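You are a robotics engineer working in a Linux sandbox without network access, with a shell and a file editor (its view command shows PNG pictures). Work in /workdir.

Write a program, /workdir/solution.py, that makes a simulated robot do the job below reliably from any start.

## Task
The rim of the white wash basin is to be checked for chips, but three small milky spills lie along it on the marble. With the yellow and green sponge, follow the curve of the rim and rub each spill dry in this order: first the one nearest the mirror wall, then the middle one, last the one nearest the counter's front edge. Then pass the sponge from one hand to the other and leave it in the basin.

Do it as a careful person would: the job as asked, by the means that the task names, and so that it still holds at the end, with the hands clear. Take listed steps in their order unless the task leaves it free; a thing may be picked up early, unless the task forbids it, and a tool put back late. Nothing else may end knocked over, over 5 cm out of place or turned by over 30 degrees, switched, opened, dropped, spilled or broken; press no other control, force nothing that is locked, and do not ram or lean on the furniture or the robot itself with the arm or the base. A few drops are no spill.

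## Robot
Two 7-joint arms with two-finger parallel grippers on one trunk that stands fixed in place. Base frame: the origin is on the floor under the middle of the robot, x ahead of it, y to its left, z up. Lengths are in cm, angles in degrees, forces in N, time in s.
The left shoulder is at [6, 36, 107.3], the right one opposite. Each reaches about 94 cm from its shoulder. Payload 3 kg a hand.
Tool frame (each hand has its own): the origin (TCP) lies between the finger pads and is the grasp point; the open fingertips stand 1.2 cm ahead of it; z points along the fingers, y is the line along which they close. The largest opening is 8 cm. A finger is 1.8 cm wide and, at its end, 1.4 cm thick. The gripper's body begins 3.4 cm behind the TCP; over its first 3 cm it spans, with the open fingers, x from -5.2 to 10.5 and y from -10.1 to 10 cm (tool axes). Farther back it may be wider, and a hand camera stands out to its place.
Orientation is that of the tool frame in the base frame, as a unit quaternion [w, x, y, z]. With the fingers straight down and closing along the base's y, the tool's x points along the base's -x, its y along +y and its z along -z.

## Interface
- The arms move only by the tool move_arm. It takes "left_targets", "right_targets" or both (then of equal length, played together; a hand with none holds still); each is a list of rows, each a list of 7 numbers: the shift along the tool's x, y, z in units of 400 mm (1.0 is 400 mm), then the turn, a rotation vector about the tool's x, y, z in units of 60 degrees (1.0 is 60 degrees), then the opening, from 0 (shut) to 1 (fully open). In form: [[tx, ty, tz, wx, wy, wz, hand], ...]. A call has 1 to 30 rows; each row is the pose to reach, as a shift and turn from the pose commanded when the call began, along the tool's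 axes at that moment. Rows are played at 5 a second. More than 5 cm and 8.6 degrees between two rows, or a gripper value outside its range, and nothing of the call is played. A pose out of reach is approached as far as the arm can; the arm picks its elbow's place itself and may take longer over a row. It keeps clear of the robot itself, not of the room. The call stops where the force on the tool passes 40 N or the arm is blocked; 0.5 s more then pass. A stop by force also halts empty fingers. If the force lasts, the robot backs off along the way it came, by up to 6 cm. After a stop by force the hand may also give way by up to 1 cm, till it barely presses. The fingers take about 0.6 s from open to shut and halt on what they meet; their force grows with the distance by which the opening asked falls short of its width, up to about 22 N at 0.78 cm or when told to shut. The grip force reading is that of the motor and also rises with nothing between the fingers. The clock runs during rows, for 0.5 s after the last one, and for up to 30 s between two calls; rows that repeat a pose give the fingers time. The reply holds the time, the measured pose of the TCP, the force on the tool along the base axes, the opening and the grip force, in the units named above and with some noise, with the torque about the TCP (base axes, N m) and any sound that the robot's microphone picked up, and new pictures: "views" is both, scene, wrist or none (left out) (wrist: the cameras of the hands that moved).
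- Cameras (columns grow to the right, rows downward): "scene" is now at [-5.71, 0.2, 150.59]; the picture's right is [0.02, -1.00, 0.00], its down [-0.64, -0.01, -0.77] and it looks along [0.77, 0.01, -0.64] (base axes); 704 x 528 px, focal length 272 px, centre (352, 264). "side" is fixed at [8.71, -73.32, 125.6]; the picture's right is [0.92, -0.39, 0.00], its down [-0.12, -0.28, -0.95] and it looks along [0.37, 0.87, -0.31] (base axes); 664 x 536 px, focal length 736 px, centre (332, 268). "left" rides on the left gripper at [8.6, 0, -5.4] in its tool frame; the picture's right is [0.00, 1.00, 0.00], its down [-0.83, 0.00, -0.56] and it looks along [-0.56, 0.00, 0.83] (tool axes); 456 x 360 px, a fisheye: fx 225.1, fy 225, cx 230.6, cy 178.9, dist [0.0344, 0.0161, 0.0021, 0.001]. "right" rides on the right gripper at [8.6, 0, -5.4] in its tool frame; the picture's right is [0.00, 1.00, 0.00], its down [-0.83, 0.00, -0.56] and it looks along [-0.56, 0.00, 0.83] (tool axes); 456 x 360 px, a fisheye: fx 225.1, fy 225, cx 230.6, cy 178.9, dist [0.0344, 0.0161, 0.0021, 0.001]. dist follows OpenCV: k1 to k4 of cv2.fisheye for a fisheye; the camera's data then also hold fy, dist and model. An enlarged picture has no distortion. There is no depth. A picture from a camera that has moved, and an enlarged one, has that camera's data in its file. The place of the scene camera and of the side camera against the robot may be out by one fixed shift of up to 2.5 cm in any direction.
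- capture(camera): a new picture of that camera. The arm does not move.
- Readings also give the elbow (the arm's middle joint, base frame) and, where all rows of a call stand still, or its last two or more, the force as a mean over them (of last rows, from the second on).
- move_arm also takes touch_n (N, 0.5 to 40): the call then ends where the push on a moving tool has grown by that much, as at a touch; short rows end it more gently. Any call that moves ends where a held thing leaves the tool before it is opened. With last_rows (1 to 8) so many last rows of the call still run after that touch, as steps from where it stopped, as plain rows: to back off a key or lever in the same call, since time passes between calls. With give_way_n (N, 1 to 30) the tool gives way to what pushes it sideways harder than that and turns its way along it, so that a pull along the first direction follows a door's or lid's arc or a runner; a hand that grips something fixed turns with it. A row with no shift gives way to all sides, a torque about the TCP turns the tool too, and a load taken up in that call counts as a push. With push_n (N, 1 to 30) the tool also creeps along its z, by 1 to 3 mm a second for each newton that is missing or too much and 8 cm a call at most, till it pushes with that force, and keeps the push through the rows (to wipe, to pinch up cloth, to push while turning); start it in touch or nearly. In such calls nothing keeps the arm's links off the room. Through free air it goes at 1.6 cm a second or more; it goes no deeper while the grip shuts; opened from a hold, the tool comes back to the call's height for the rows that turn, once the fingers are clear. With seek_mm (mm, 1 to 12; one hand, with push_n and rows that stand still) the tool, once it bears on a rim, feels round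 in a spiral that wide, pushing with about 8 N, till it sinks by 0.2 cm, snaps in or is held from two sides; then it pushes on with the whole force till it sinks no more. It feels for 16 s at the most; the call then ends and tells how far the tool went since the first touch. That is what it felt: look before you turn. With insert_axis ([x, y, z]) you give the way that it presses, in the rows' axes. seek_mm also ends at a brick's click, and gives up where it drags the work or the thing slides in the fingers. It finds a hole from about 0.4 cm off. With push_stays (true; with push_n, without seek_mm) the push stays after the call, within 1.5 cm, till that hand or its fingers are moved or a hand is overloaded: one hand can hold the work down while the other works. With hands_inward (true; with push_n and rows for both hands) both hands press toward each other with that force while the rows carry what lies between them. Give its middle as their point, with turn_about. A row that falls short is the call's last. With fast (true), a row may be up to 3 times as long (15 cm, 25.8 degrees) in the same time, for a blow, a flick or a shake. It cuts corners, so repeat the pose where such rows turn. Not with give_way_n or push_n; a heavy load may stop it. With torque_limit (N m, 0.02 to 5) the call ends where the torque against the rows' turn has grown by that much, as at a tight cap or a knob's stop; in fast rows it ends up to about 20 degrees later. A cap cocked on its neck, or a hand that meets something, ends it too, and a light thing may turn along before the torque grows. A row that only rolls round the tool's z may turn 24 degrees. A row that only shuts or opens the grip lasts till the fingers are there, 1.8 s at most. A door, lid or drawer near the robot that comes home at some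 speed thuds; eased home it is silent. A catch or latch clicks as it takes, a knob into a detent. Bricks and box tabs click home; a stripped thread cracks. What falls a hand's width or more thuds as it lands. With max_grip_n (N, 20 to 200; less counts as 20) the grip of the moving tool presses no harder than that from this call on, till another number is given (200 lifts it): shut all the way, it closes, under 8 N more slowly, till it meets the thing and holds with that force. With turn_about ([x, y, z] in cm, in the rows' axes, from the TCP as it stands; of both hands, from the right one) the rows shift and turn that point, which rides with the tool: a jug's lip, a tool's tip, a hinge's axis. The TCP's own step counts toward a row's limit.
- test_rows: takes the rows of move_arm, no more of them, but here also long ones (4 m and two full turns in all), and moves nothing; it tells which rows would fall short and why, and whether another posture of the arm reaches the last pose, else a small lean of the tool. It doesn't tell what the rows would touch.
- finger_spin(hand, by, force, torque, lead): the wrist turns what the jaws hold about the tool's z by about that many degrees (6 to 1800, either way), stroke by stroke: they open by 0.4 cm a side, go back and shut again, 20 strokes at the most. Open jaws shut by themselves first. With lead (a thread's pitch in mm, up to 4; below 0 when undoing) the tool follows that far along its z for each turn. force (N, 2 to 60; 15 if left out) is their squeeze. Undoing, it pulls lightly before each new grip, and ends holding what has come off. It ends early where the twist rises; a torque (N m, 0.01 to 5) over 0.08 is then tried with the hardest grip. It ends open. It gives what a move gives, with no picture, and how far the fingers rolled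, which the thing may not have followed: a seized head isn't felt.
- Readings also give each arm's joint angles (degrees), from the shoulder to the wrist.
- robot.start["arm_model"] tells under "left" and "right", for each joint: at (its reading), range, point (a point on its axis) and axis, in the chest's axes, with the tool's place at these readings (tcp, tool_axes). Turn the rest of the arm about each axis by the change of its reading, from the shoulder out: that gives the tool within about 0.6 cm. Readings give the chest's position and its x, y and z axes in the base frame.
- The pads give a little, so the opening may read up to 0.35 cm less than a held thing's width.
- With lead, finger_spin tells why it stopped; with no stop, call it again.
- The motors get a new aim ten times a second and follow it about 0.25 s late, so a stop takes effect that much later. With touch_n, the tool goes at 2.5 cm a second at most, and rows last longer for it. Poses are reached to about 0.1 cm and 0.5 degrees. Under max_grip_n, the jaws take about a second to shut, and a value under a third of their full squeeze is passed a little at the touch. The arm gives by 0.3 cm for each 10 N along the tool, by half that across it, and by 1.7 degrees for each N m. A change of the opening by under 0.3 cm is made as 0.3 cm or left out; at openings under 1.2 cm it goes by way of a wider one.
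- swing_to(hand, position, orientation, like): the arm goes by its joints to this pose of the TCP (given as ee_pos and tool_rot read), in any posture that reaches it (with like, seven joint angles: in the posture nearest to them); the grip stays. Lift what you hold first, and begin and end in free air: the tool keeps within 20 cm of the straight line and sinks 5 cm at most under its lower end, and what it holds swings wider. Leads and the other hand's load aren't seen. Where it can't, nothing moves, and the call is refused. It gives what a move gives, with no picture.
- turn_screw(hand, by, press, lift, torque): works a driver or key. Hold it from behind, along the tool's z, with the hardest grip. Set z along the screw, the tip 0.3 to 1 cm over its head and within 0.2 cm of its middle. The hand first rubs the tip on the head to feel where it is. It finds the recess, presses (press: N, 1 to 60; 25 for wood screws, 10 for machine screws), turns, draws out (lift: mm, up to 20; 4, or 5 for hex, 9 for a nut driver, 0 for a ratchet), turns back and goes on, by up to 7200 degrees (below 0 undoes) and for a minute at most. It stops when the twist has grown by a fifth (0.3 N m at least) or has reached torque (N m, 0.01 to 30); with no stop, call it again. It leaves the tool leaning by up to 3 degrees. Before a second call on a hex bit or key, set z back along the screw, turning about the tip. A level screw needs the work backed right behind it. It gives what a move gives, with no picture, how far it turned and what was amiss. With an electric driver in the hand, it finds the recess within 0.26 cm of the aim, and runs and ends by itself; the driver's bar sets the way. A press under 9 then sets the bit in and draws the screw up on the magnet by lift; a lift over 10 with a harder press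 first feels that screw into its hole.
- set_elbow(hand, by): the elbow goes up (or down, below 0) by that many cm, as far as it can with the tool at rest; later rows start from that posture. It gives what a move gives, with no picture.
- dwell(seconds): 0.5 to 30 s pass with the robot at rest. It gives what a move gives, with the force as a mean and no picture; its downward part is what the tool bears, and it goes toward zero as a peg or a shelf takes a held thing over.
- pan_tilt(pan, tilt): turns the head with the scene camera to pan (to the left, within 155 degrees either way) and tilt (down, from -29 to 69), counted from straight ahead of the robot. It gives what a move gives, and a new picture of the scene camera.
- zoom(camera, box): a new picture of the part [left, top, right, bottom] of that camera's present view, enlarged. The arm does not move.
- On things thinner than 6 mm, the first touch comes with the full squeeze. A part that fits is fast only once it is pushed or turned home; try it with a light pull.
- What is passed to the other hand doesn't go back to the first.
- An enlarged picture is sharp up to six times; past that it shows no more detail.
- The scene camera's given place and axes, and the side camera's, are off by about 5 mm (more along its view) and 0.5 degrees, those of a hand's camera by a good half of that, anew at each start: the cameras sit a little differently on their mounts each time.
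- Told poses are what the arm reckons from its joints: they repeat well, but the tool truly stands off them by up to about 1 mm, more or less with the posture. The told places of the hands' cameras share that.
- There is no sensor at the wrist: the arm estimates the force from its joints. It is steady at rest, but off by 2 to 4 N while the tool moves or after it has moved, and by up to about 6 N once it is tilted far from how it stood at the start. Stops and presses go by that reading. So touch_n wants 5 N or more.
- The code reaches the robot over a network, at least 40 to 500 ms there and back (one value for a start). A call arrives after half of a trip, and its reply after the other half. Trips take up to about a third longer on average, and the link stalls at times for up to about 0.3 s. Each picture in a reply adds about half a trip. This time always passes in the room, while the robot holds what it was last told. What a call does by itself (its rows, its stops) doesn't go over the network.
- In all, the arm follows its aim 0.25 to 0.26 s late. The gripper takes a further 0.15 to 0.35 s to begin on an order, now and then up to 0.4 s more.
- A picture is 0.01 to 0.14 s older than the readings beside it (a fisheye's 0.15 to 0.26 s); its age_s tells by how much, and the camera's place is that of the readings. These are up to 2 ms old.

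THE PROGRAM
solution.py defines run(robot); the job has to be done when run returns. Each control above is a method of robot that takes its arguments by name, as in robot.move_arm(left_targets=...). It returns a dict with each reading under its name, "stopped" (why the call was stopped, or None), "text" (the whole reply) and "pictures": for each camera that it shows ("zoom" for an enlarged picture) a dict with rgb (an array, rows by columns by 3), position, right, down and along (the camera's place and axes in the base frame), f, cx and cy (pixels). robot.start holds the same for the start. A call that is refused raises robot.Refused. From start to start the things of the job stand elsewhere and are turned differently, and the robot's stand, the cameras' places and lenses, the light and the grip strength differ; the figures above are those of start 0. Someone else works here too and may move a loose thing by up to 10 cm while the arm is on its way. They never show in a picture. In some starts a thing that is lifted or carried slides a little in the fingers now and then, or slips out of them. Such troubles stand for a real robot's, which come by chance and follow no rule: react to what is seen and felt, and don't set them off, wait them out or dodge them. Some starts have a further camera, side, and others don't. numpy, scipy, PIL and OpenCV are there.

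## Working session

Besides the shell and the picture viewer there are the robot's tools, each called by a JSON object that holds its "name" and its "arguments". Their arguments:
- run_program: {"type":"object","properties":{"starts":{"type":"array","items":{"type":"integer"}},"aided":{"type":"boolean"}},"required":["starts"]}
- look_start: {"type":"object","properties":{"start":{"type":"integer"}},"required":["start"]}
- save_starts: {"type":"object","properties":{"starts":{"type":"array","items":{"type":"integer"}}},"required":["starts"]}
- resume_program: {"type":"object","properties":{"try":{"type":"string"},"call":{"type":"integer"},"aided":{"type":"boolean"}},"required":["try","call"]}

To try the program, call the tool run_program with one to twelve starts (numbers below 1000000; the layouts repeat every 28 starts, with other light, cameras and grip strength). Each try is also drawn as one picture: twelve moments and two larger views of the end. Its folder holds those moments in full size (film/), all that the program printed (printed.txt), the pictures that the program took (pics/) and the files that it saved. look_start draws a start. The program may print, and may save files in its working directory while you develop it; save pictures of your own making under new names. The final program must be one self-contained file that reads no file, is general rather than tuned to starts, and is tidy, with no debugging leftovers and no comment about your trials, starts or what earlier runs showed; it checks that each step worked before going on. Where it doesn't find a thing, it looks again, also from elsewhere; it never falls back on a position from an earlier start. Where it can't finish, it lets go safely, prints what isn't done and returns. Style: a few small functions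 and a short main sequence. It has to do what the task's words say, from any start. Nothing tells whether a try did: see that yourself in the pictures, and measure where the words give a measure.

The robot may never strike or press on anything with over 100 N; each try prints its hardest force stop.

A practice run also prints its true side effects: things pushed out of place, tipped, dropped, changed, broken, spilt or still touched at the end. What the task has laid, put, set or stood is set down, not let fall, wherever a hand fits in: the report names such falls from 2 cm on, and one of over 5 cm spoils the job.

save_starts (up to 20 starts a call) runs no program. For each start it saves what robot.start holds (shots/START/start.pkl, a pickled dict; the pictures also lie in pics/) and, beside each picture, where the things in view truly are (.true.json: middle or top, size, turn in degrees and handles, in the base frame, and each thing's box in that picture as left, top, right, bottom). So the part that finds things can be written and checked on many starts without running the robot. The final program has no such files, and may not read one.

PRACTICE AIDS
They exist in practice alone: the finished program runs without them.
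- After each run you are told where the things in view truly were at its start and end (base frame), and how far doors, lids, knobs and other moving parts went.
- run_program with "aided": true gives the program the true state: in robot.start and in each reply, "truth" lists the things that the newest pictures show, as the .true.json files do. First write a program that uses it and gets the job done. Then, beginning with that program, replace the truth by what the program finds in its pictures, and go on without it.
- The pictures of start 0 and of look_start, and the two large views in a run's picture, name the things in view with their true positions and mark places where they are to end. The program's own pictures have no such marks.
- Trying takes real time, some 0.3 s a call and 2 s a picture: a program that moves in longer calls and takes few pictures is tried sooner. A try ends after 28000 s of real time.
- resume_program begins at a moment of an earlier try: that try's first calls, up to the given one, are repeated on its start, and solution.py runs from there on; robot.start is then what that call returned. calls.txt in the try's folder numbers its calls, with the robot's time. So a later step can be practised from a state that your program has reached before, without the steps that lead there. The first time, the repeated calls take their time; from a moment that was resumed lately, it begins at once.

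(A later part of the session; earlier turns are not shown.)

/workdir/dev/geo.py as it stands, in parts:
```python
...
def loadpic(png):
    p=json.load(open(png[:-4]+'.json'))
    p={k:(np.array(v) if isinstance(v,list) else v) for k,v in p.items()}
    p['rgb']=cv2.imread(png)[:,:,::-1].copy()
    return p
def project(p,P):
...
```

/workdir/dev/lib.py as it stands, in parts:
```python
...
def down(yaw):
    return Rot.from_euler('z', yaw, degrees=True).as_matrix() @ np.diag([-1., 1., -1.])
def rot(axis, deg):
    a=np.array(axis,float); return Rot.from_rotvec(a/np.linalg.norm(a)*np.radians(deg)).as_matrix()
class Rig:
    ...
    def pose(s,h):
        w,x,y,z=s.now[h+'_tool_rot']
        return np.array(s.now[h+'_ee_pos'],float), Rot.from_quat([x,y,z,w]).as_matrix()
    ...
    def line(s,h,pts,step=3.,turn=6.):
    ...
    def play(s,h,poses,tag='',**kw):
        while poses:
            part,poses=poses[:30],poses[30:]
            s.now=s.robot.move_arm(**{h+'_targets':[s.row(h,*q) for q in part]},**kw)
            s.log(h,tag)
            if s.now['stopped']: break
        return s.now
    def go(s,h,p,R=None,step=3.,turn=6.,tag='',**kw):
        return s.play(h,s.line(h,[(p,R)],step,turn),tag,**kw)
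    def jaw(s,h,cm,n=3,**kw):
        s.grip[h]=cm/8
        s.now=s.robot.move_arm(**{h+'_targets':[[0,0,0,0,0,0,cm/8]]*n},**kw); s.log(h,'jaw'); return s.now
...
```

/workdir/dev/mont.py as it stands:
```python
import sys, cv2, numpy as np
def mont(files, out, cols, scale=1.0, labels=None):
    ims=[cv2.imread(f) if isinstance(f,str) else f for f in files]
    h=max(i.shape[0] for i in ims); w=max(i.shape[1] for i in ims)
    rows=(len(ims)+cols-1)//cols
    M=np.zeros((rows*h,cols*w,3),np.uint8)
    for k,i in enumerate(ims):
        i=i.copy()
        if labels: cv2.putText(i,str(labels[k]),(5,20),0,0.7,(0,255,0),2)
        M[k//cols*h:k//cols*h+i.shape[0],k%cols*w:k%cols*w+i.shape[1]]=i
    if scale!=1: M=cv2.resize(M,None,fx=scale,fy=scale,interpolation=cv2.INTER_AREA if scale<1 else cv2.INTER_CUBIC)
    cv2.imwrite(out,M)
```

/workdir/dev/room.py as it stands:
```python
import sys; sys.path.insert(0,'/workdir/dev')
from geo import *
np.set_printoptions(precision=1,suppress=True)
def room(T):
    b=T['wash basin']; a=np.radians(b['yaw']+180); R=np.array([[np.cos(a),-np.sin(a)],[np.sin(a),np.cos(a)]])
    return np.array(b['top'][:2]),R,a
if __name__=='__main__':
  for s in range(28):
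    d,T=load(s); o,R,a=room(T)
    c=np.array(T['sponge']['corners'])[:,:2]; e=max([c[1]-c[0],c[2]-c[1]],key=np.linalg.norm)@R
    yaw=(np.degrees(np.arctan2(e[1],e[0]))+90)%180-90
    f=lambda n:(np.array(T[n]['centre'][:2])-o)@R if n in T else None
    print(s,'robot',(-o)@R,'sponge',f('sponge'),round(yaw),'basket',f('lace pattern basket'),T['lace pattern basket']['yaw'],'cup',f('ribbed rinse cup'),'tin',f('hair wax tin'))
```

```bash
cd /workdir; cut -c1-230 runs/005_start0/printed.txt; python3 -c "
import sys,glob; sys.path.insert(0,'dev')
from mont import *
f=sorted(glob.glob('runs/005_start0/pics/*.png'))[4:10]; mont(f,'dev/m1.png',3,0.9,[x[-13:] for x in f])
"; sed -i "s/,T\['lace pattern basket'\]\['yaw'\]//" dev/room.py; python3 dev/room.py
```

```text
 t 2.6 right p [39.97, -39.98, 118.01] q [0.001, 0.0, 1.0, 0.002] F [0.5, -0.2, 0.5] o 8.0 g 0.0 J [6.8, -40.5, -10.2, 139.1, -6.5, 80.9, 0.1]   right joints allow a turn about the tool's z of: [190.0, -270.0]
 t 6.5 left p [59.95, 11.95, 118.06] q [0.241, 0.665, 0.665, -0.24] F [-2.0, 0.9, -1.3] o 8.0 g 0.1 J [17.1, -1.3, -3.3, 110.6, 42.6, 66.4, -92.4]   left joints allow a turn about the tool's z of: [110.0, -210.0]
 t 10.6 left p [50.02, 25.02, 117.89] q [0.0, 0.0, 1.0, -0.003] F [-0.8, -0.4, -1.1] o 8.0 g 0.0 J [2.3, -19.7, 10.0, 123.3, 3.9, 76.1, 10.8]   left joints allow a turn about the tool's z of: [230.0, -110.0]
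 t 14.0 right p [41.97, -19.92, 112.0] q [0.0, 0.001, 1.0, -0.002] F [-1.2, -0.8, 0.6] o 8.0 g 0.1 J [15.3, -29.3, 7.7, 140.2, 3.9, 69.0, 20.7]   right joints allow a turn about the tool's z of: [150.0, -290.0]
jaw t 15.9 right p [41.97, -19.95, 112.01] q [0.0, 0.001, 1.0, 0.0] F [0.0, -0.5, 0.9] o 0.0 g 17.3 J [15.4, -29.4, 7.6, 140.3, 4.0, 68.9, 20.6]   right joints allow a turn about the tool's z of: [150.0, -290.0]
 t 17.9 right p [43.02, -20.03, 91.93] q [-0.001, 0.001, 1.0, 0.0] F [0.0, -0.1, 0.1] o 0.0 g 16.9 J [14.1, -9.1, 9.7, 154.9, 2.7, 34.2, 21.5]   right joints allow a turn about the tool's z of: [100.0, -240.0]
 t 18.8 right p [42.98, -19.97, 86.04] q [0.0, 0.001, 1.0, -0.001] F [-0.8, 0.7, 2.2] o 0.0 g 17.4 J [13.4, 1.0, 10.0, 155.8, -0.5, 23.3, 23.9]   right joints allow a turn about the tool's z of: [90.0, -230.0]
PROBE t 20.4 right p [42.97, -20.03, 84.57] q [-0.002, 0.0, 1.0, 0.0] F [0.0, -0.8, 2.6] o 0.0 g 17.4 J [13.3, 3.8, 9.7, 155.6, -1.6, 21.0, 24.5] STOP stopped in row 3 (right hand): the force on the tool changed by as much as was 
 t 21.2 right p [43.03, -19.94, 85.95] q [0.0, 0.001, 1.0, 0.0] F [-1.5, 0.4, -0.7] o 0.0 g 17.7 J [13.3, 1.2, 10.0, 155.7, -0.6, 23.2, 24.0]   right joints allow a turn about the tool's z of: [90.0, -230.0]
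 t 21.9 right p [41.0, -21.56, 86.07] q [0.001, 0.001, 1.0, 0.0] F [0.6, -0.8, -0.8] o 0.0 g 17.1 J [13.0, -2.5, 9.7, 160.3, 1.1, 22.1, 21.7]   right joints allow a turn about the tool's z of: [90.0, -230.0]
PROBE t 23.5 right p [40.99, -21.53, 84.59] q [-0.001, 0.0, 1.0, 0.0] F [-0.6, 0.1, -0.1] o 0.0 g 17.0 J [12.7, 0.7, 9.6, 160.0, -0.3, 19.5, 22.6] STOP stopped in row 3 (right hand): the force on the tool changed by as much as was
 t 24.3 right p [40.94, -21.51, 86.0] q [0.0, 0.001, 1.0, 0.0] F [-0.8, -0.4, -0.9] o 0.0 g 17.3 J [12.9, -2.3, 9.8, 160.2, 1.0, 22.1, 21.9]   right joints allow a turn about the tool's z of: [90.0, -230.0]
 t 25.3 right p [43.02, -16.95, 85.99] q [-0.001, 0.0, 1.0, -0.002] F [-0.3, -0.6, -0.9] o 0.0 g 17.1 J [15.0, 2.9, 11.9, 153.2, -1.8, 24.1, 28.6]   right joints allow a turn about the tool's z of: [90.0, -240.0]
PROBE t 26.8 right p [43.11, -16.96, 84.61] q [-0.001, 0.001, 1.0, 0.0] F [-1.4, 0.5, 0.3] o 0.0 g 16.4 J [15.0, 5.5, 11.6, 153.0, -2.9, 21.7, 29.3] STOP stopped in row 3 (right hand): the force on the tool changed by as much as w
 t 27.6 right p [42.99, -17.03, 85.97] q [0.0, 0.0, 1.0, 0.0] F [0.3, 0.6, -1.0] o 0.0 g 17.9 J [14.9, 2.7, 12.0, 153.5, -1.5, 23.8, 28.3]   right joints allow a turn about the tool's z of: [90.0, -240.0]
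 t 28.7 right p [42.93, -25.01, 86.04] q [0.0, 0.0, 1.0, 0.001] F [-1.1, 0.7, -1.4] o 0.0 g 17.6 J [9.5, -1.4, 7.1, 159.0, 0.7, 22.3, 16.0]   right joints allow a turn about the tool's z of: [100.0, -220.0]
PROBE t 30.2 right p [42.99, -24.99, 84.57] q [-0.002, 0.001, 1.0, 0.0] F [0.2, 0.1, 0.5] o 0.0 g 18.1 J [9.4, 1.6, 7.1, 158.6, -0.4, 20.0, 16.9] STOP stopped in row 3 (right hand): the force on the tool changed by as much as was 
 t 31.1 right p [42.94, -25.02, 85.99] q [0.0, 0.001, 1.0, 0.0] F [-0.6, 1.2, 0.1] o 0.0 g 16.7 J [9.5, -1.3, 7.2, 159.0, 0.4, 22.4, 16.4]   right joints allow a turn about the tool's z of: [100.0, -220.0]
 t 32.5 right p [44.58, -16.0, 86.0] q [-0.001, 0.001, 1.0, -0.002] F [0.8, -0.3, -1.2] o 0.0 g 16.6 J [15.1, 5.2, 12.0, 149.9, -2.8, 25.2, 29.6]   right joints allow a turn about the tool's z of: [90.0, -240.0]
PROBE t 34.1 right p [44.54, -16.0, 84.34] q [-0.001, 0.001, 1.0, 0.0] F [0.3, -0.5, 0.6] o 0.0 g 17.0 J [15.2, 8.1, 11.5, 149.8, -4.1, 22.4, 30.5] STOP stopped in row 3 (right hand): the force on the tool changed by as much as wa
 t 35.0 right p [44.48, -15.95, 85.98] q [0.0, 0.001, 1.0, 0.0] F [0.4, 0.0, -0.5] o 0.0 g 17.5 J [15.0, 5.1, 12.1, 150.2, -2.6, 24.9, 29.5]   right joints allow a turn about the tool's z of: [90.0, -240.0]
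 t 37.4 right p [42.98, -20.09, 112.08] q [0.001, 0.001, 1.0, 0.0] F [0.5, 2.5, -0.1] o 0.0 g 17.3 J [13.9, -27.9, 8.2, 139.0, 4.1, 68.6, 19.8]   right joints allow a turn about the tool's z of: [150.0, -290.0]
0 robot [-51.5  21.5] sponge [-5.8 47.1] -41 basket [23.5 60.7] cup [27.9 27.7] tin [28.9 36. ]
1 robot [-56.5  21.5] sponge [-8.1 46.1] -53 basket [23.5 60.7] cup [27.9 27.7] tin [28.9 36. ]
2 robot [-61.5  21.5] sponge [-11.4  39.6] 1 basket [23.5 60.7] cup None tin None
3 robot [-56.5  21.5] sponge [-3.7 45.9] -77 basket [23.5 60.7] cup None tin None
4 robot [-56.5  26.5] sponge [ 8.  43.2] -82 basket [23.5 60.7] cup [27.9 27.7] tin [28.9 36. ]
5 robot [-61.5  26.4] sponge [-4.2 44.8] 11 basket None cup [27.9 27.6] tin [28.9 36. ]
6 robot [-61.5  21.5] sponge [ 7.9 40.9] -55 basket [23.5 60.7] cup None tin None
7 robot [-61.5  21.5] sponge [ 8.2 47.5] -4 basket [23.5 60.7] cup None tin [28.9 36. ]
8 robot [-56.5  21.5] sponge [ 7.1 39.3] -23 basket [23.5 60.7] cup None tin [28.9 36. ]
9 robot [-56.5  21.5] sponge [-3.3 45.5] 45 basket [23.5 60.7] cup [27.9 27.7] tin [28.9 36. ]
10 robot [-56.5  26.5] sponge [ 6.2 47.5] 32 basket [23.5 60.7] cup [27.9 27.7] tin [28.9 36. ]
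11 robot [-56.5  21.5] sponge [ 2.8 46.1] -37 basket [23.5 60.7] cup None tin None
12 robot [-51.5  21.5] sponge [-2.8 48.5] -14 basket [23.5 60.7] cup [27.9 27.7] tin [28.9 36. ]
13 robot [-56.5  21.5] sponge [-5.7 46.1] -8 basket [23.5 60.7] cup [27.9 27.7] tin None
14 robot [-56.5  21.5] sponge [-4.4 45.3] 18 basket [23.5 60.7] cup [27.9 27.7] tin [28.9 36. ]
15 robot [-56.5  21.5] sponge [ 6.9 40.1] -46 basket [23.5 60.7] cup None tin None
16 robot [-56.5  21.5] sponge [-1.5 42.4] -77 basket [23.5 60.7] cup [27.9 27.7] tin [28.9 36. ]
17 robot [-51.5  21.5] sponge [-4.3 43.7] -42 basket [23.5 60.7] cup [27.9 27.7] tin [28.9 36. ]
18 robot [-56.5  26.5] sponge [-5.5 49.3] -27 basket [23.5 60.7] cup None tin [28.9 36. ]
19 robot [-56.5  21.5] sponge [-4.  44.3] 34 basket [23.5 60.7] cup [27.9 27.7] tin [28.9 36. ]
20 robot [-61.5  26.5] sponge [-3.4 39.6] 28 basket [23.5 60.7] cup None tin None
21 robot [-56.5  26.5] sponge [ 0.8 44.3] 83 basket [23.5 60.7] cup None tin None
22 robot [-61.5  26.5] sponge [-10.1  45.5] 10 basket [23.5 60.7] cup None tin [28.9 36. ]
23 robot [-56.5  26.5] sponge [-4.8 45.3] 50 basket None cup None tin None
24 robot [-61.5  21.5] sponge [-8.6 43.2] 20 basket [23.5 60.7] cup None tin None
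25 robot [-56.5  26.5] sponge [-1.8 47.7] -84 basket [23.5 60.7] cup [27.9 27.7] tin [28.9 36. ]
26 robot [-56.5  26.5] sponge [ 6.3 48.2] 33 basket [23.5 60.7] cup [27.9 27.7] tin [28.9 36. ]
27 robot [-56.5  26.5] sponge [ 7.8 39.1] 22 basket [23.5 60.7] cup [27.9 27.7] tin [28.9 36. ]
```

View /workdir/dev/m1.png

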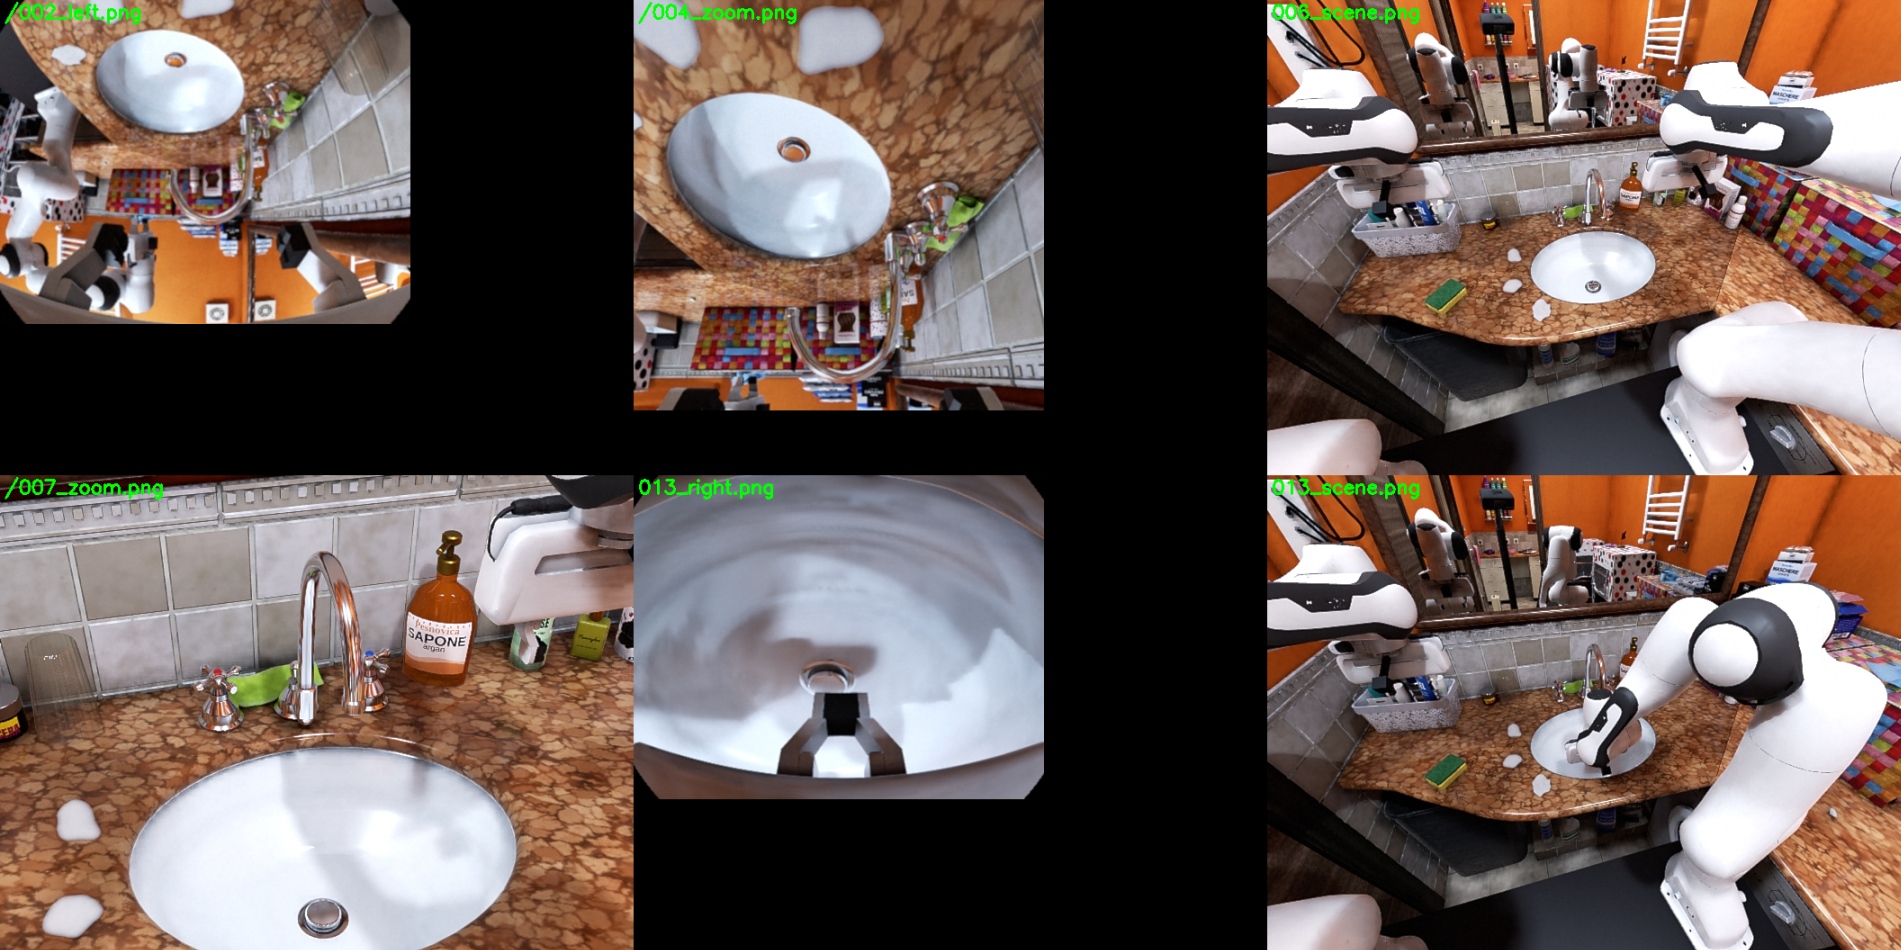

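```bash
cd /workdir; cat > dev/t.py <<'E'
import sys; sys.path.insert(0,'dev')
from mont import *; from geo import *
ims=[]
for f in ('runs/005_start0/pics/004_zoom.png','runs/005_start0/pics/000_side.png'):
    p=loadpic(f); res=0.06
    Z,X=np.meshgrid(np.arange(125,70,-res),np.arange(35,90,res),indexing='ij')
    uv=project(p,np.stack([X,np.full_like(X,-24.5),Z],-1)).astype(np.float32)
    im=cv2.remap(p['rgb'][:,:,::-1].copy(),uv[...,0],uv[...,1],cv2.INTER_CUBIC)
    for x in range(35,90,5):
        c=int((x-35)/res); cv2.line(im,(c,0),(c,im.shape[0]),(255,255,0),1); cv2.putText(im,str(x),(c+2,12),0,.4,(0,255,255),1)
    for z in range(70,125,5):
        r=int((125-z)/res); cv2.line(im,(0,r),(im.shape[1],r),(255,255,0),1); cv2.putText(im,str(z),(2,r-2),0,.4,(0,255,255),1)
    ims.append(im)
mont(ims,'dev/m1.png',2)
a=loadpic('runs/005_start0/pics/004_zoom.png'); b=loadpic('runs/005_start0/pics/007_zoom.png'); r=loadpic('runs/005_start0/pics/000_right.png')
print(tri([(a,np.array([792-633,310])/.9),(r,np.array([112,149.]))]))
print(tri([(a,np.array([792-633,310])/.9),(b,np.array([305,722-475])/.9)]))
print(tri([(a,np.array([795-633,153])/.9),(r,np.array([198,79.]))]))
E
python3 dev/t.py
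```

```text
(array([ 51.60505089, -23.95309377, 105.84144912]), [2.030529471479589, 4.383626681934373])
(array([ 52.19680401, -19.47935727, 106.38052003]), [5.635033649771285, 9.162404937648615])
(array([ 51.49640196, -21.41521602,  74.76061225]), [0.6817876022478119, 0.5657382456716601])
```

View /workdir/dev/m1.png

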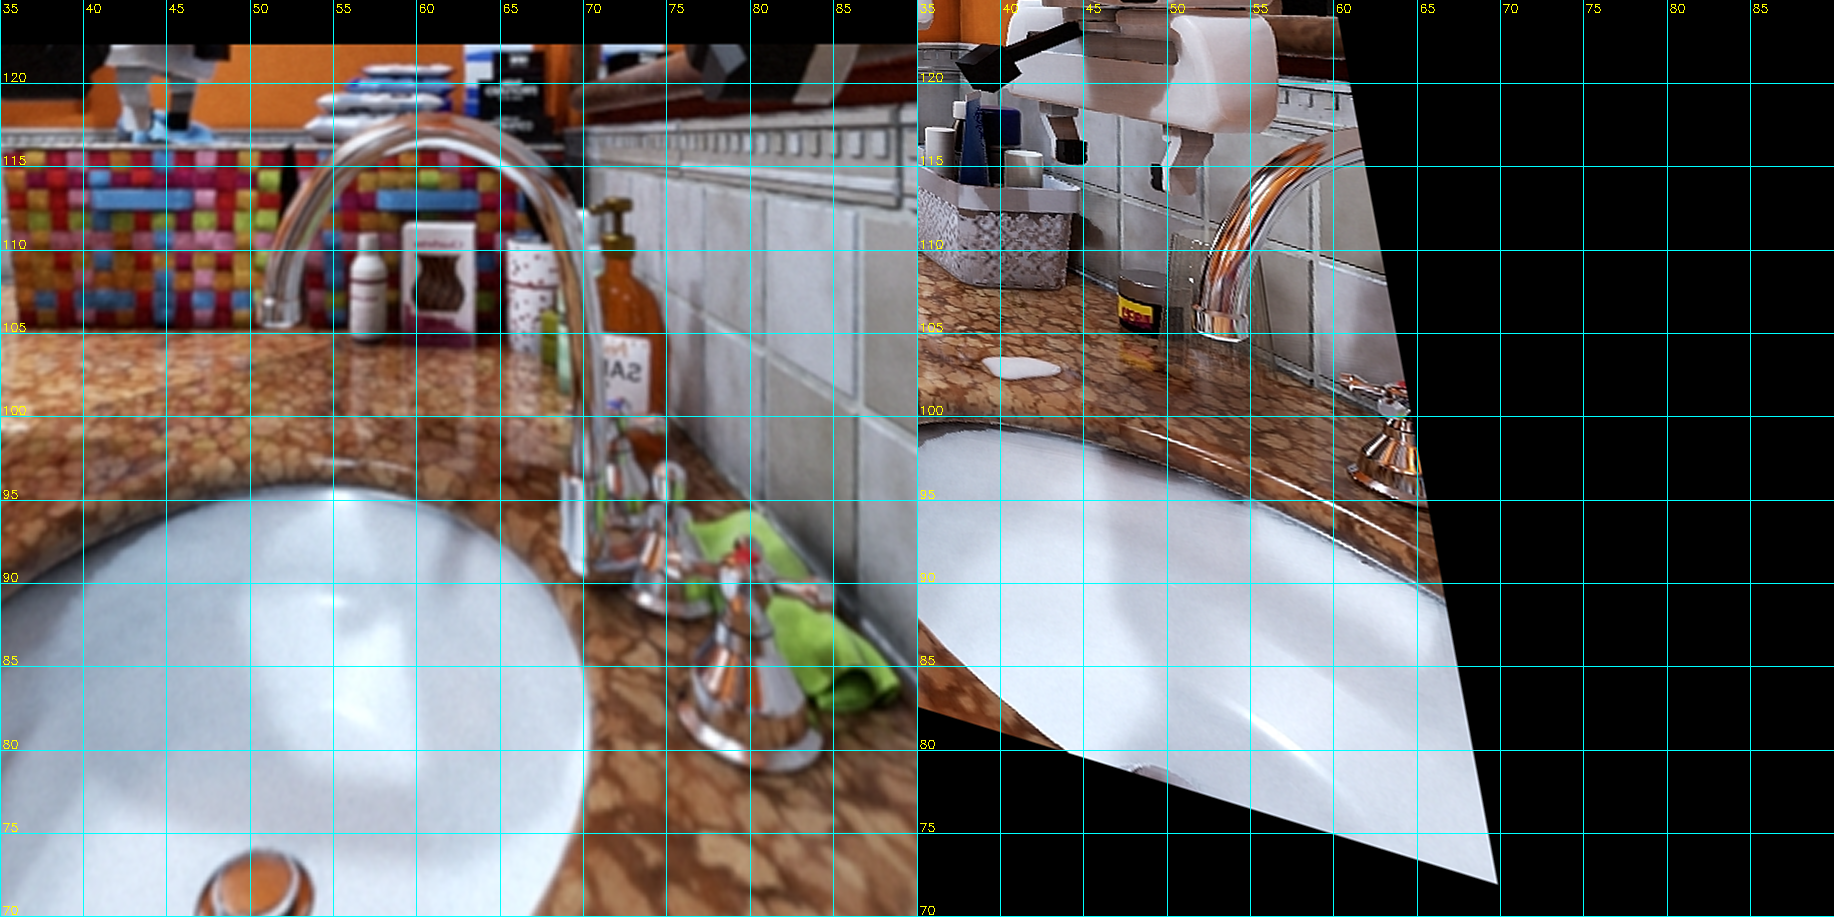

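```bash
cd /workdir; cat > dev/e3.py <<'E'
def run(robot):
    g=Rig(robot)
    g.go('left',[50,25,118],down(0))
    g.go('right',[36,-20,118])
    g.jaw('right',0)
    g.play('right',g.line('right',[([36,-20,118],down(90)),([36,-20,118],down(180))]))
    g.go('right',[36,-20,95])
    g.go('right',[42,-20,93])
    g.go('right',[43,-21.5,87],views='both')
    for x,y,yaw,tilt in [(-4.5,0,180,12),(-6,0,180,8),(-8,0,180,0),(-10,0,180,0),(-12,0,180,0),(-6,3,180,8),(-6,6,180,8),(-8,4,180,0),(-3,5,180,12),(-3,8,180,12),(-6,-4,180,12),(-4,-7,180,15),(-6,6,140,8),(-6,9,130,8)]:
        R=rot([0,1,0],-tilt)@down(yaw)
        g.go('right',[51.5+x,-21.5+y,85],R)
        g.go('right',[51.5+x,-21.5+y,73],step=1,touch_n=6)
        p,_=g.pose('right')
        f0=np.array(g.now['right_contact_force']); t0=np.array(g.now['right_ft_torque'])
        g.go('right',p-[0,0,.3],step=1)
        tip=p+R[:,2]*1.2
        print('PROBE',x,y,yaw,tilt,'tip',tip-[51.5,-21.5,73.8],np.array(g.now['right_contact_force'])-f0,np.array(g.now['right_ft_torque'])-t0)
        g.go('right',[51.5+x,-21.5+y,85])
    g.go('right',[43,-21.5,87],down(180))
    g.go('right',[42,-20,93])
    g.go('right',[36,-20,95])
    g.go('right',[36,-20,112])
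E
cat dev/lib.py dev/e3.py > solution.py
```

```text
(no output)
```

{"name": "run_program", "arguments": {"starts": [0], "aided": true}}

```text
start 0: the program ran to its end; ended at 134 s after 68 calls; force stops 2, the hardest at 40 N; side effects: none; picture: runs/006_start0/film.png
truly, at the start (base frame, cm): sponge middle [45.7, 25.6, 91.1]; wash basin top [51.5, -21.5, 73.8], turned -180.0 degrees; hair gel tube middle [71.2, 31.4, 101.5], turned -135.0 degrees; basin hot tap middle [75.5, -13.8, 95.9], turned to 0.0 degrees (shut 0.0, open 180.0); herb tonic bottle middle [75.7, 28.5, 97.9], turned -110.0 degrees; deodorant stick middle [71.4, 39.3, 98.5], turned -110.0 degrees; body foam can middle [76.3, 35.0, 100.3], turned -110.0 degrees; basin plug rod middle [75.4, -24.3, 95.8], slid to -0.0 (shut 0.0, open 2.0); mouthwash bottle middle [76.6, 42.5, 100.1], turned -100.0 degrees; lamp lead middle [79.2, 40.0, 138.1]; lace pattern basket middle [75.0, 39.2, 95.9], turned 173.0 degrees; basin cold tap middle [74.7, -34.2, 95.9], turned to 0.0 degrees (shut 0.0, open 180.0); dental floss card middle [71.9, 45.8, 96.8], turned -95.0 degrees; green basin cloth middle [80.8, -21.7, 90.5], its own corners [[81.1, -14.8, 89.6], [80.9, -28.1, 89.6], [78.0, -28.9, 91.2], [77.4, -15.5, 91.0]], 34% lying open; hair wax tin middle [80.4, 14.5, 92.3], turned -120.0 degrees; ribbed rinse cup middle [79.4, 6.2, 95.8], turned -180.0 degrees
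truly, at the end (base frame, cm): sponge middle [45.7, 25.6, 91.1]; wash basin top [51.5, -21.5, 73.8], turned -180.0 degrees; hair gel tube middle [71.2, 31.4, 101.5], turned -135.0 degrees; deodorant stick middle [71.4, 39.3, 98.5], turned -110.0 degrees; herb tonic bottle middle [75.7, 28.5, 97.9], turned -110.0 degrees; body foam can middle [76.3, 35.0, 100.3], turned -110.0 degrees; lace pattern basket middle [75.0, 39.2, 95.9], turned 173.0 degrees; mouthwash bottle middle [76.6, 42.5, 100.1], turned -100.0 degrees; lamp lead middle [79.2, 40.0, 138.1]; dental floss card middle [71.9, 45.8, 96.8], turned -95.0 degrees; basin plug middle [51.5, -21.5, 74.8], slid to 0.8 (shut 0.0, open 0.8); hair wax tin middle [80.4, 14.5, 92.3], turned -120.0 degrees; ribbed rinse cup middle [79.4, 6.2, 95.8], turned -180.0 degrees; deodorant can middle [78.2, 49.2, 97.1], turned -100.0 degrees; basin plug rod middle [75.4, -24.3, 95.8], slid to -0.0 (shut 0.0, open 2.0); basin hot tap middle [75.5, -13.8, 95.9], turned to 0.0 degrees (shut 0.0, open 180.0)
truly, parts that move: basin hot tap turns from 0 (shut) to 180 (open) degrees: 0 at the start, 0 to 0 on the way, 0 at the end; basin plug rod slides from 0 (shut) to 20 (open) mm: -0 at the start, -0 to -0 on the way, -0 at the end; basin cold tap turns from 0 (shut) to 180 (open) degrees: 0 at the start, 0 to 0 on the way, 0 at the end; soap pump slides from 0 (shut) to 13 (open) mm: -0 at the start, -0 to -0 on the way, -0 at the end; door lever turns from 0 (shut) to 35 (open) degrees: -0 at the start, -0 to -0 on the way, -0 at the end; basin plug slides from 0 (shut) to 8 (open) mm: 8 at the start, 8 to 8 on the way, 8 at the end
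F [-0.6, -0.6, -0.7] o 0.0 g 0.1 J [63.1, 29.8, -21.8, 142.0, 48.0, 7.0, -133.2] STOP stopped in row 10 (right hand): the force on the tool passed its limit at 40 N (the readings are from after the stop); the commanded pose is now the measured one right joints allow a turn about the tool's z of: [270.0, -160.0] | hardest press of base, trunk or arm so far: 48 N | stops so far: 15, the hardest at 40 N | stopped in row 10 (right hand): the force on the tool passed its limit at 40 N (the readings are from after the stop); the commanded pose is now the measured one
 t 125.5 right p [45.69, -12.53, 75.66] q [-0.023, 0.905, -0.42, 0.058] F [7.7, 1.1, 2.0] o 0.0 g 0.1 J [63.4, 30.2, -22.3, 141.6, 47.4, 7.8, -132.8]   right joints allow a turn about the tool's z of: [270.0, -160.0] | hardest press of base, trunk or arm so far: 48 N | stops so far: 15, the hardest at 40 N
PROBE -6 9 130 8 tip [-5.7   9.    0.84] [8.3 1.7 2.7] [-0.22  0.63  0.5 ]
 t 127.0 right p [45.29, -12.52, 84.9] q [-0.027, 0.905, -0.42, 0.061] F [-0.6, 0.4, -0.3] o 0.0 g 0.1 J [88.4, 15.8, -51.2, 148.6, 25.6, 17.1, -115.5]   right joints allow a turn about the tool's z of: [260.0, -110.0] | hardest press of base, trunk or arm so far: 48 N | stops so far: 15, the hardest at 40 N
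 t 129.3 right p [43.03, -21.46, 87.01] q [-0.001, 1.0, -0.002, 0.003] F [0.6, -0.3, 0.1] o 0.0 g 0.1 J [77.5, -2.9, -57.3, 156.9, -5.9, 24.4, -154.2]   right joints allow a turn about the tool's z of: [270.0, -90.0] | hardest press of base, trunk or arm so far: 48 N | stops so far: 15, the hardest at 40 N
 t 130.5 right p [42.02, -20.03, 92.95] q [0.0, 1.0, -0.003, -0.001] F [-0.6, -0.6, 0.4] o 0.0 g 0.1 J [72.5, -18.6, -51.9, 155.4, -23.5, 38.8, -138.8]   right joints allow a turn about the tool's z of: [270.0, -90.0] | hardest press of base, trunk or arm so far: 48 N | stops so far: 15, the hardest at 40 N
 t 131.7 right p [36.01, -20.06, 94.99] q [0.0, 1.0, -0.003, 0.001] F [1.0, -0.3, 0.4] o 0.0 g 0.1 J [65.0, -32.2, -41.8, 163.4, -29.7, 45.7, -130.1]   right joints allow a turn about the tool's z of: [310.0, -100.0] | hardest press of base, trunk or arm so far: 48 N | stops so far: 15, the hardest at 40 N
 t 133.5 right p [35.96, -19.93, 112.03] q [-0.001, 1.0, -0.003, 0.002] F [-0.5, -0.1, -1.4] o 0.0 g 0.1 J [65.1, -46.6, -29.8, 147.0, -21.9, 76.4, -130.8]   right joints allow a turn about the tool's z of: [330.0, -120.0] | hardest press of base, trunk or arm so far: 48 N | stops so far: 15, the hardest at 40 N
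```

```bash
cd /workdir; grep PROBE runs/006_start0/printed.txt; cut -c1-220 runs/006_start0/printed.txt | head -40; grep -n "hardest press" runs/006_start0/printed.txt | head -3
```

```text
PROBE -4.5 0 180 12 tip [-4.07  0.11  1.3 ] [-0.6  0.2 -0.6] [-0.19 -0.1  -0.11]
PROBE -6 0 180 8 tip [-5.87  0.09  0.24] [-0.5 -1.2 -1. ] [-0.01 -0.18 -0.27]
PROBE -8 0 180 0 tip [-8.06 -0.01  0.03] [-1.5 -0.2  8.7] [-0.04  0.07  0.02]
PROBE -10 0 180 0 tip [-9.97  0.03  1.09] [-1.6 -0.1 10.2] [-0.05  0.13 -0.01]
PROBE -12 0 180 0 tip [-11.85  -0.02   2.95] [2.2 0.2 5.4] [-0.06  0.23 -0.04]
PROBE -6 3 180 8 tip [-5.78  3.03  0.16] [-2.  -0.7  9.6] [-0.02  0.07  0.02]
PROBE -6 6 180 8 tip [-5.78  6.03  0.16] [-1.4  0.   7.9] [-0.04  0.08  0.  ]
PROBE -8 4 180 0 tip [-7.92  3.93  0.05] [-2.5 -1.   9.4] [0.04 0.03 0.  ]
PROBE -3 5 180 12 tip [-2.61  5.08  0.88] [-0.4  0.8 -0.7] [-0.03 -0.08 -0.04]
PROBE -3 8 180 12 tip [-2.72  8.11  1.14] [-0.9 -1.2  0.6] [ 0.25 -0.16 -0.06]
PROBE -6 -4 180 12 tip [-5.57 -3.97  1.25] [-1.2  0.9 -0.1] [ 0.01 -0.13 -0.01]
PROBE -4 -7 180 15 tip [-3.52 -6.89  2.14] [-0.7 -0.2 -0.5] [-0.03 -0.08 -0.04]
PROBE -6 6 140 8 tip [-5.81  6.03  0.28] [-0.8 -2.7  4.9] [-0.08  0.06  0.03]
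PROBE -6 9 130 8 tip [-5.7   9.    0.84] [8.3 1.7 2.7] [-0.22  0.63  0.5 ]
 t 1.0 left p [50.13, 25.0, 117.92] q [0.0, 0.0, 1.0, 0.001] F [-1.6, -1.0, -0.3] o 8.0 g 0.0 J [6.8, -19.4, 6.2, 123.2, 2.0, 76.1, 12.2]   left joints allow a turn about the tool's z of: [230.0, -110.0]
 t 2.9 right p [35.99, -19.97, 117.99] q [0.001, 0.0, 1.0, 0.001] F [0.0, 0.6, 0.6] o 8.0 g 0.1 J [19.7, -40.5, 6.3, 139.5, 4.2, 80.7, 23.9]   right joints allow a turn about the tool's z of: [160.0, -300.0]
jaw t 4.9 right p [35.96, -19.99, 118.02] q [0.001, 0.001, 1.0, 0.001] F [-0.3, 0.2, 0.8] o 0.0 g 17.2 J [19.7, -40.5, 6.3, 139.5, 4.2, 80.8, 23.9]   right joints allow a turn about the tool's z of: [160.0, -300.0]
 t 11.4 right p [35.98, -19.99, 118.04] q [0.0, 0.999, -0.052, 0.0] F [-0.3, -0.2, -0.4] o 0.0 g 17.1 J [63.3, -45.5, -25.3, 138.6, -17.9, 84.3, -127.4]   right joints allow a turn about the tool's z of: [330.0, -130.0]
 t 12.2 right p [35.96, -20.01, 117.96] q [0.0, 1.0, 0.001, 0.0] F [-0.4, 0.4, 0.7] o 0.0 g 17.5 J [64.7, -46.0, -26.3, 138.7, -18.7, 84.5, -132.5]   right joints allow a turn about the tool's z of: [340.0, -120.0]
 t 14.4 right p [36.0, -20.11, 94.96] q [0.001, 1.0, 0.0, 0.0] F [1.2, -1.6, 1.1] o 0.0 g 18.0 J [63.4, -31.4, -40.0, 163.4, -28.2, 45.3, -131.6]   right joints allow a turn about the tool's z of: [310.0, -100.0]
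 t 15.5 right p [42.01, -19.98, 93.03] q [0.001, 1.0, 0.0, -0.001] F [-0.5, -1.3, 1.2] o 0.0 g 17.7 J [69.8, -17.6, -48.7, 155.4, -21.4, 38.5, -140.5]   right joints allow a turn about the tool's z of: [270.0, -90.0]
 t 16.7 right p [43.01, -21.45, 86.95] q [0.0, 1.0, 0.0, -0.002] F [-0.6, 0.6, 1.4] o 0.0 g 17.4 J [77.3, -2.6, -56.9, 156.6, -4.9, 25.1, -155.0]   right joints allow a turn about the tool's z of: [270.0, -90.0]
 t 17.9 right p [47.0, -21.54, 85.08] q [-0.001, 0.994, -0.001, 0.105] F [-0.1, -0.5, -0.3] o 0.0 g 16.8 J [73.1, 9.8, -47.7, 156.2, 17.7, 6.5, -170.9]   right joints allow a turn about the tool's z of: [330.0, -60.0]
 t 22.3 right p [47.18, -21.39, 76.27] q [-0.002, 0.994, 0.001, 0.108] F [0.7, 0.0, 1.4] o 0.0 g 17.1 J [31.7, 25.4, -3.5, 150.7, 30.9, -8.2, -182.5] STOP stopped in row 11 (right hand): the arm was blocked (forearm on s
 t 23.3 right p [47.36, -21.31, 76.33] q [-0.004, 0.994, 0.0, 0.112] F [0.1, 0.2, 0.8] o 0.0 g 17.4 J [31.0, 25.4, -2.9, 150.7, 30.6, -8.9, -182.3] STOP stopped in row 1 (right hand): the arm was blocked (forearm on some
PROBE -4.5 0 180 12 tip [-4.07  0.11  1.3 ] [-0.6  0.2 -0.6] [-0.19 -0.1  -0.11]
 t 24.6 right p [47.02, -21.54, 84.97] q [-0.004, 0.994, 0.0, 0.112] F [-0.3, 0.3, -0.1] o 0.0 g 17.1 J [69.3, 9.6, -44.0, 156.7, 17.0, 4.8, -170.5]   right joints allow a turn about the tool's z of: [330.0, -70.0] | har
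 t 25.3 right p [45.53, -21.46, 84.94] q [0.001, 0.998, 0.001, 0.07] F [0.7, 0.0, -0.9] o 0.0 g 16.5 J [74.2, 7.5, -49.9, 156.8, 11.9, 11.4, -166.7]   right joints allow a turn about the tool's z of: [330.0, -50.0] | har
 t 30.1 right p [45.46, -21.41, 75.23] q [0.0, 0.998, 0.001, 0.07] F [-1.0, 2.0, 1.6] o 0.0 g 16.5 J [34.4, 25.8, -4.4, 150.1, 39.2, -3.4, -188.9] STOP stopped in row 11 (right hand): the arm was blocked; the commanded p
 t 31.1 right p [45.69, -21.38, 75.27] q [-0.002, 0.997, 0.0, 0.073] F [-1.5, 0.8, 0.6] o 0.0 g 17.4 J [33.5, 25.9, -3.7, 149.9, 39.1, -3.9, -188.9] STOP stopped in row 1 (right hand): the arm was blocked (forearm on som
PROBE -6 0 180 8 tip [-5.87  0.09  0.24] [-0.5 -1.2 -1. ] [-0.01 -0.18 -0.27]
 t 32.5 right p [45.47, -21.42, 84.94] q [-0.001, 0.997, 0.001, 0.073] F [1.1, 0.7, -1.7] o 0.0 g 17.1 J [71.0, 7.0, -47.1, 157.1, 9.7, 10.6, -165.0]   right joints allow a turn about the tool's z of: [330.0, -50.0] | ha
 t 33.5 right p [43.49, -21.52, 85.05] q [0.001, 1.0, 0.001, 0.001] F [0.7, 0.2, -0.4] o 0.0 g 17.6 J [70.6, 4.0, -47.8, 155.9, 7.8, 21.5, -164.5]   right joints allow a turn about the tool's z of: [320.0, -40.0] | harde
 t 38.4 right p [43.44, -21.51, 75.03] q [-0.001, 1.0, 0.0, 0.0] F [-1.5, 0.0, -0.2] o 0.0 g 17.0 J [50.6, 25.6, -19.3, 148.5, 49.4, 10.9, -195.8] STOP stopped in row 12 (right hand): the force on the tool changed by as 
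 t 39.1 right p [43.44, -21.51, 75.03] q [-0.001, 1.0, 0.0, 0.0] F [-3.0, -0.2, 8.5] o 0.0 g 17.7 J [50.4, 25.6, -19.2, 148.5, 49.4, 10.9, -195.9]   right joints allow a turn about the tool's z of: [330.0, -100.0] | hard
PROBE -8 0 180 0 tip [-8.06 -0.01  0.03] [-1.5 -0.2  8.7] [-0.04  0.07  0.02]
 t 40.5 right p [43.56, -21.44, 84.64] q [0.0, 1.0, 0.001, 0.0] F [0.0, 1.6, 1.0] o 0.0 g 17.3 J [71.6, 5.4, -48.1, 155.6, 11.2, 21.1, -166.8]   right joints allow a turn about the tool's z of: [320.0, -40.0] | hardest p
 t 41.3 right p [41.44, -21.47, 85.01] q [0.0, 1.0, 0.0, 0.001] F [0.3, -0.3, 0.5] o 0.0 g 17.0 J [73.0, 0.4, -50.5, 159.4, 0.9, 20.3, -158.4]   right joints allow a turn about the tool's z of: [320.0, -50.0] | hardest p
 t 45.9 right p [41.53, -21.47, 76.09] q [-0.001, 1.0, 0.0, 0.0] F [0.7, 0.6, 0.9] o 0.0 g 17.4 J [55.2, 22.6, -22.1, 152.0, 50.8, 10.9, -195.7] STOP stopped in row 11 (right hand): the force on the tool changed by as mu
 t 46.7 right p [41.53, -21.49, 76.09] q [-0.001, 1.0, 0.0, 0.0] F [-0.9, 0.5, 11.1] o 0.0 g 17.1 J [55.0, 22.6, -21.9, 152.0, 50.9, 10.8, -195.8]   right joints allow a turn about the tool's z of: [330.0, -100.0] | hard
PROBE -10 0 180 0 tip [-9.97  0.03  1.09] [-1.6 -0.1 10.2] [-0.05  0.13 -0.01]
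 t 47.8 right p [41.46, -21.52, 84.68] q [0.001, 1.0, 0.0, 0.0] F [1.1, -0.1, 1.4] o 0.0 g 17.6 J [78.6, 1.8, -55.4, 159.3, 4.1, 19.8, -160.7]   right joints allow a turn about the tool's z of: [320.0, -40.0] | hardest p
 t 48.7 right p [39.52, -21.49, 85.05] q [0.0, 1.0, 0.0, 0.0] F [-0.5, 0.3, 0.1] o 0.0 g 17.7 J [83.3, -4.2, -62.6, 162.3, -10.9, 19.9, -149.0]   right joints allow a turn about the tool's z of: [270.0, -100.0] | hardest
 t 52.5 right p [39.65, -21.52, 77.95] q [-0.001, 1.0, 0.001, -0.002] F [1.5, -0.7, -0.5] o 0.0 g 17.4 J [65.6, 18.3, -31.0, 156.2, 49.9, 12.5, -193.4] STOP stopped in row 9 (right hand): the force on the tool changed by
 t 53.2 right p [39.67, -21.5, 77.73] q [-0.001, 1.0, 0.001, -0.006] F [3.7, -0.5, 4.9] o 0.0 g 17.1 J [65.1, 18.7, -30.6, 155.8, 50.2, 12.9, -193.7]   right joints allow a turn about the tool's z of: [330.0, -100.0] | h
PROBE -12 0 180 0 tip [-11.85  -0.02   2.95] [2.2 0.2 5.4] [-0.06  0.23 -0.04]
 t 54.6 right p [39.23, -21.5, 84.86] q [0.001, 1.0, 0.0, 0.0] F [0.2, 1.2, -0.4] o 0.0 g 17.3 J [91.5, -5.5, -71.8, 162.6, -16.0, 19.9, -145.2]   right joints allow a turn about the tool's z of: [270.0, -100.0] | hardes
 t 55.7 right p [45.55, -18.5, 85.03] q [-0.001, 0.998, -0.001, 0.067] F [-1.4, -0.3, 0.9] o 0.0 g 17.6 J [85.2, 11.4, -55.2, 153.8, 23.3, 14.0, -171.0]   right joints allow a turn about the tool's z of: [320.0, -50.0] |
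 t 60.6 right p [45.55, -18.47, 75.15] q [-0.001, 0.998, -0.001, 0.067] F [-0.6, 1.5, -0.3] o 0.0 g 17.4 J [46.9, 27.7, -11.4, 146.0, 51.9, 0.9, -194.6] STOP stopped in row 12 (right hand): the force on the tool changed 
 t 61.4 right p [45.55, -18.47, 75.15] q [-0.002, 0.998, -0.001, 0.068] F [-2.6, 0.8, 9.3] o 0.0 g 17.7 J [46.6, 27.7, -11.1, 146.0, 52.0, 0.7, -194.7]   right joints allow a turn about the tool's z of: [330.0, -110.0] |
PROBE -6 3 180 8 tip [-5.78  3.03  0.16] [-2.  -0.7  9.6] [-0.02  0.07  0.02]
 t 62.7 right p [45.43, -18.55, 84.69] q [-0.002, 0.998, -0.001, 0.068] F [-0.6, -1.4, -0.8] o 0.0 g 17.0 J [79.8, 10.6, -50.2, 154.4, 20.1, 12.6, -168.8]   right joints allow a turn about the tool's z of: [320.0, -50.0]
 t 63.7 right p [45.52, -15.53, 85.01] q [-0.001, 0.998, -0.002, 0.069] F [-0.4, -0.3, 1.0] o 0.0 g 17.1 J [84.0, 12.5, -50.9, 151.7, 21.5, 14.7, -166.0]   right joints allow a turn about the tool's z of: [320.0, -60.0] 
 t 68.6 right p [45.55, -15.47, 75.15] q [-0.002, 0.998, -0.001, 0.069] F [1.5, -1.0, 1.3] o 0.0 g 17.5 J [52.7, 28.8, -14.2, 144.2, 48.7, 2.4, -187.9] STOP stopped in row 12 (right hand): the force on the tool changed b
10: t 22.3 right p [47.18, -21.39, 76.27] q [-0.002, 0.994, 0.001, 0.108] F [0.7, 0.0, 1.4] o 0.0 g 17.1 J [31.7, 25.4, -3.5, 150.7, 30.9, -8.2, -182.5] STOP stopped in row 11 (right hand): the arm was blocked (forearm on something outside); the commanded pose is now the measured one right joints allow a turn about the tool's z of: [340.0, -120.0] | the right forearm leant on something, up to 42 N | hardest press of base, trunk or arm so far: 42 N | stops so far: 1 | stopped in row 11 (right hand): the arm was blocked (forearm on something outside); the commanded pose is now the measured one
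11: t 23.3 right p [47.36, -21.31, 76.33] q [-0.004, 0.994, 0.0, 0.112] F [0.1, 0.2, 0.8] o 0.0 g 17.4 J [31.0, 25.4, -2.9, 150.7, 30.6, -8.9, -182.3] STOP stopped in row 1 (right hand): the arm was blocked (forearm on something outside); the commanded pose is now the measured one right joints allow a turn about the tool's z of: [340.0, -120.0] | the right forearm leant on something, up to 46 N | hardest press of base, trunk or arm so far: 46 N | stops so far: 2 | stopped in row 1 (right hand): the arm was blocked (forearm on something outside); the commanded pose is now the measured one
13: t 24.6 right p [47.02, -21.54, 84.97] q [-0.004, 0.994, 0.0, 0.112] F [-0.3, 0.3, -0.1] o 0.0 g 17.1 J [69.3, 9.6, -44.0, 156.7, 17.0, 4.8, -170.5]   right joints allow a turn about the tool's z of: [330.0, -70.0] | hardest press of base, trunk or arm so far: 46 N | stops so far: 2
```

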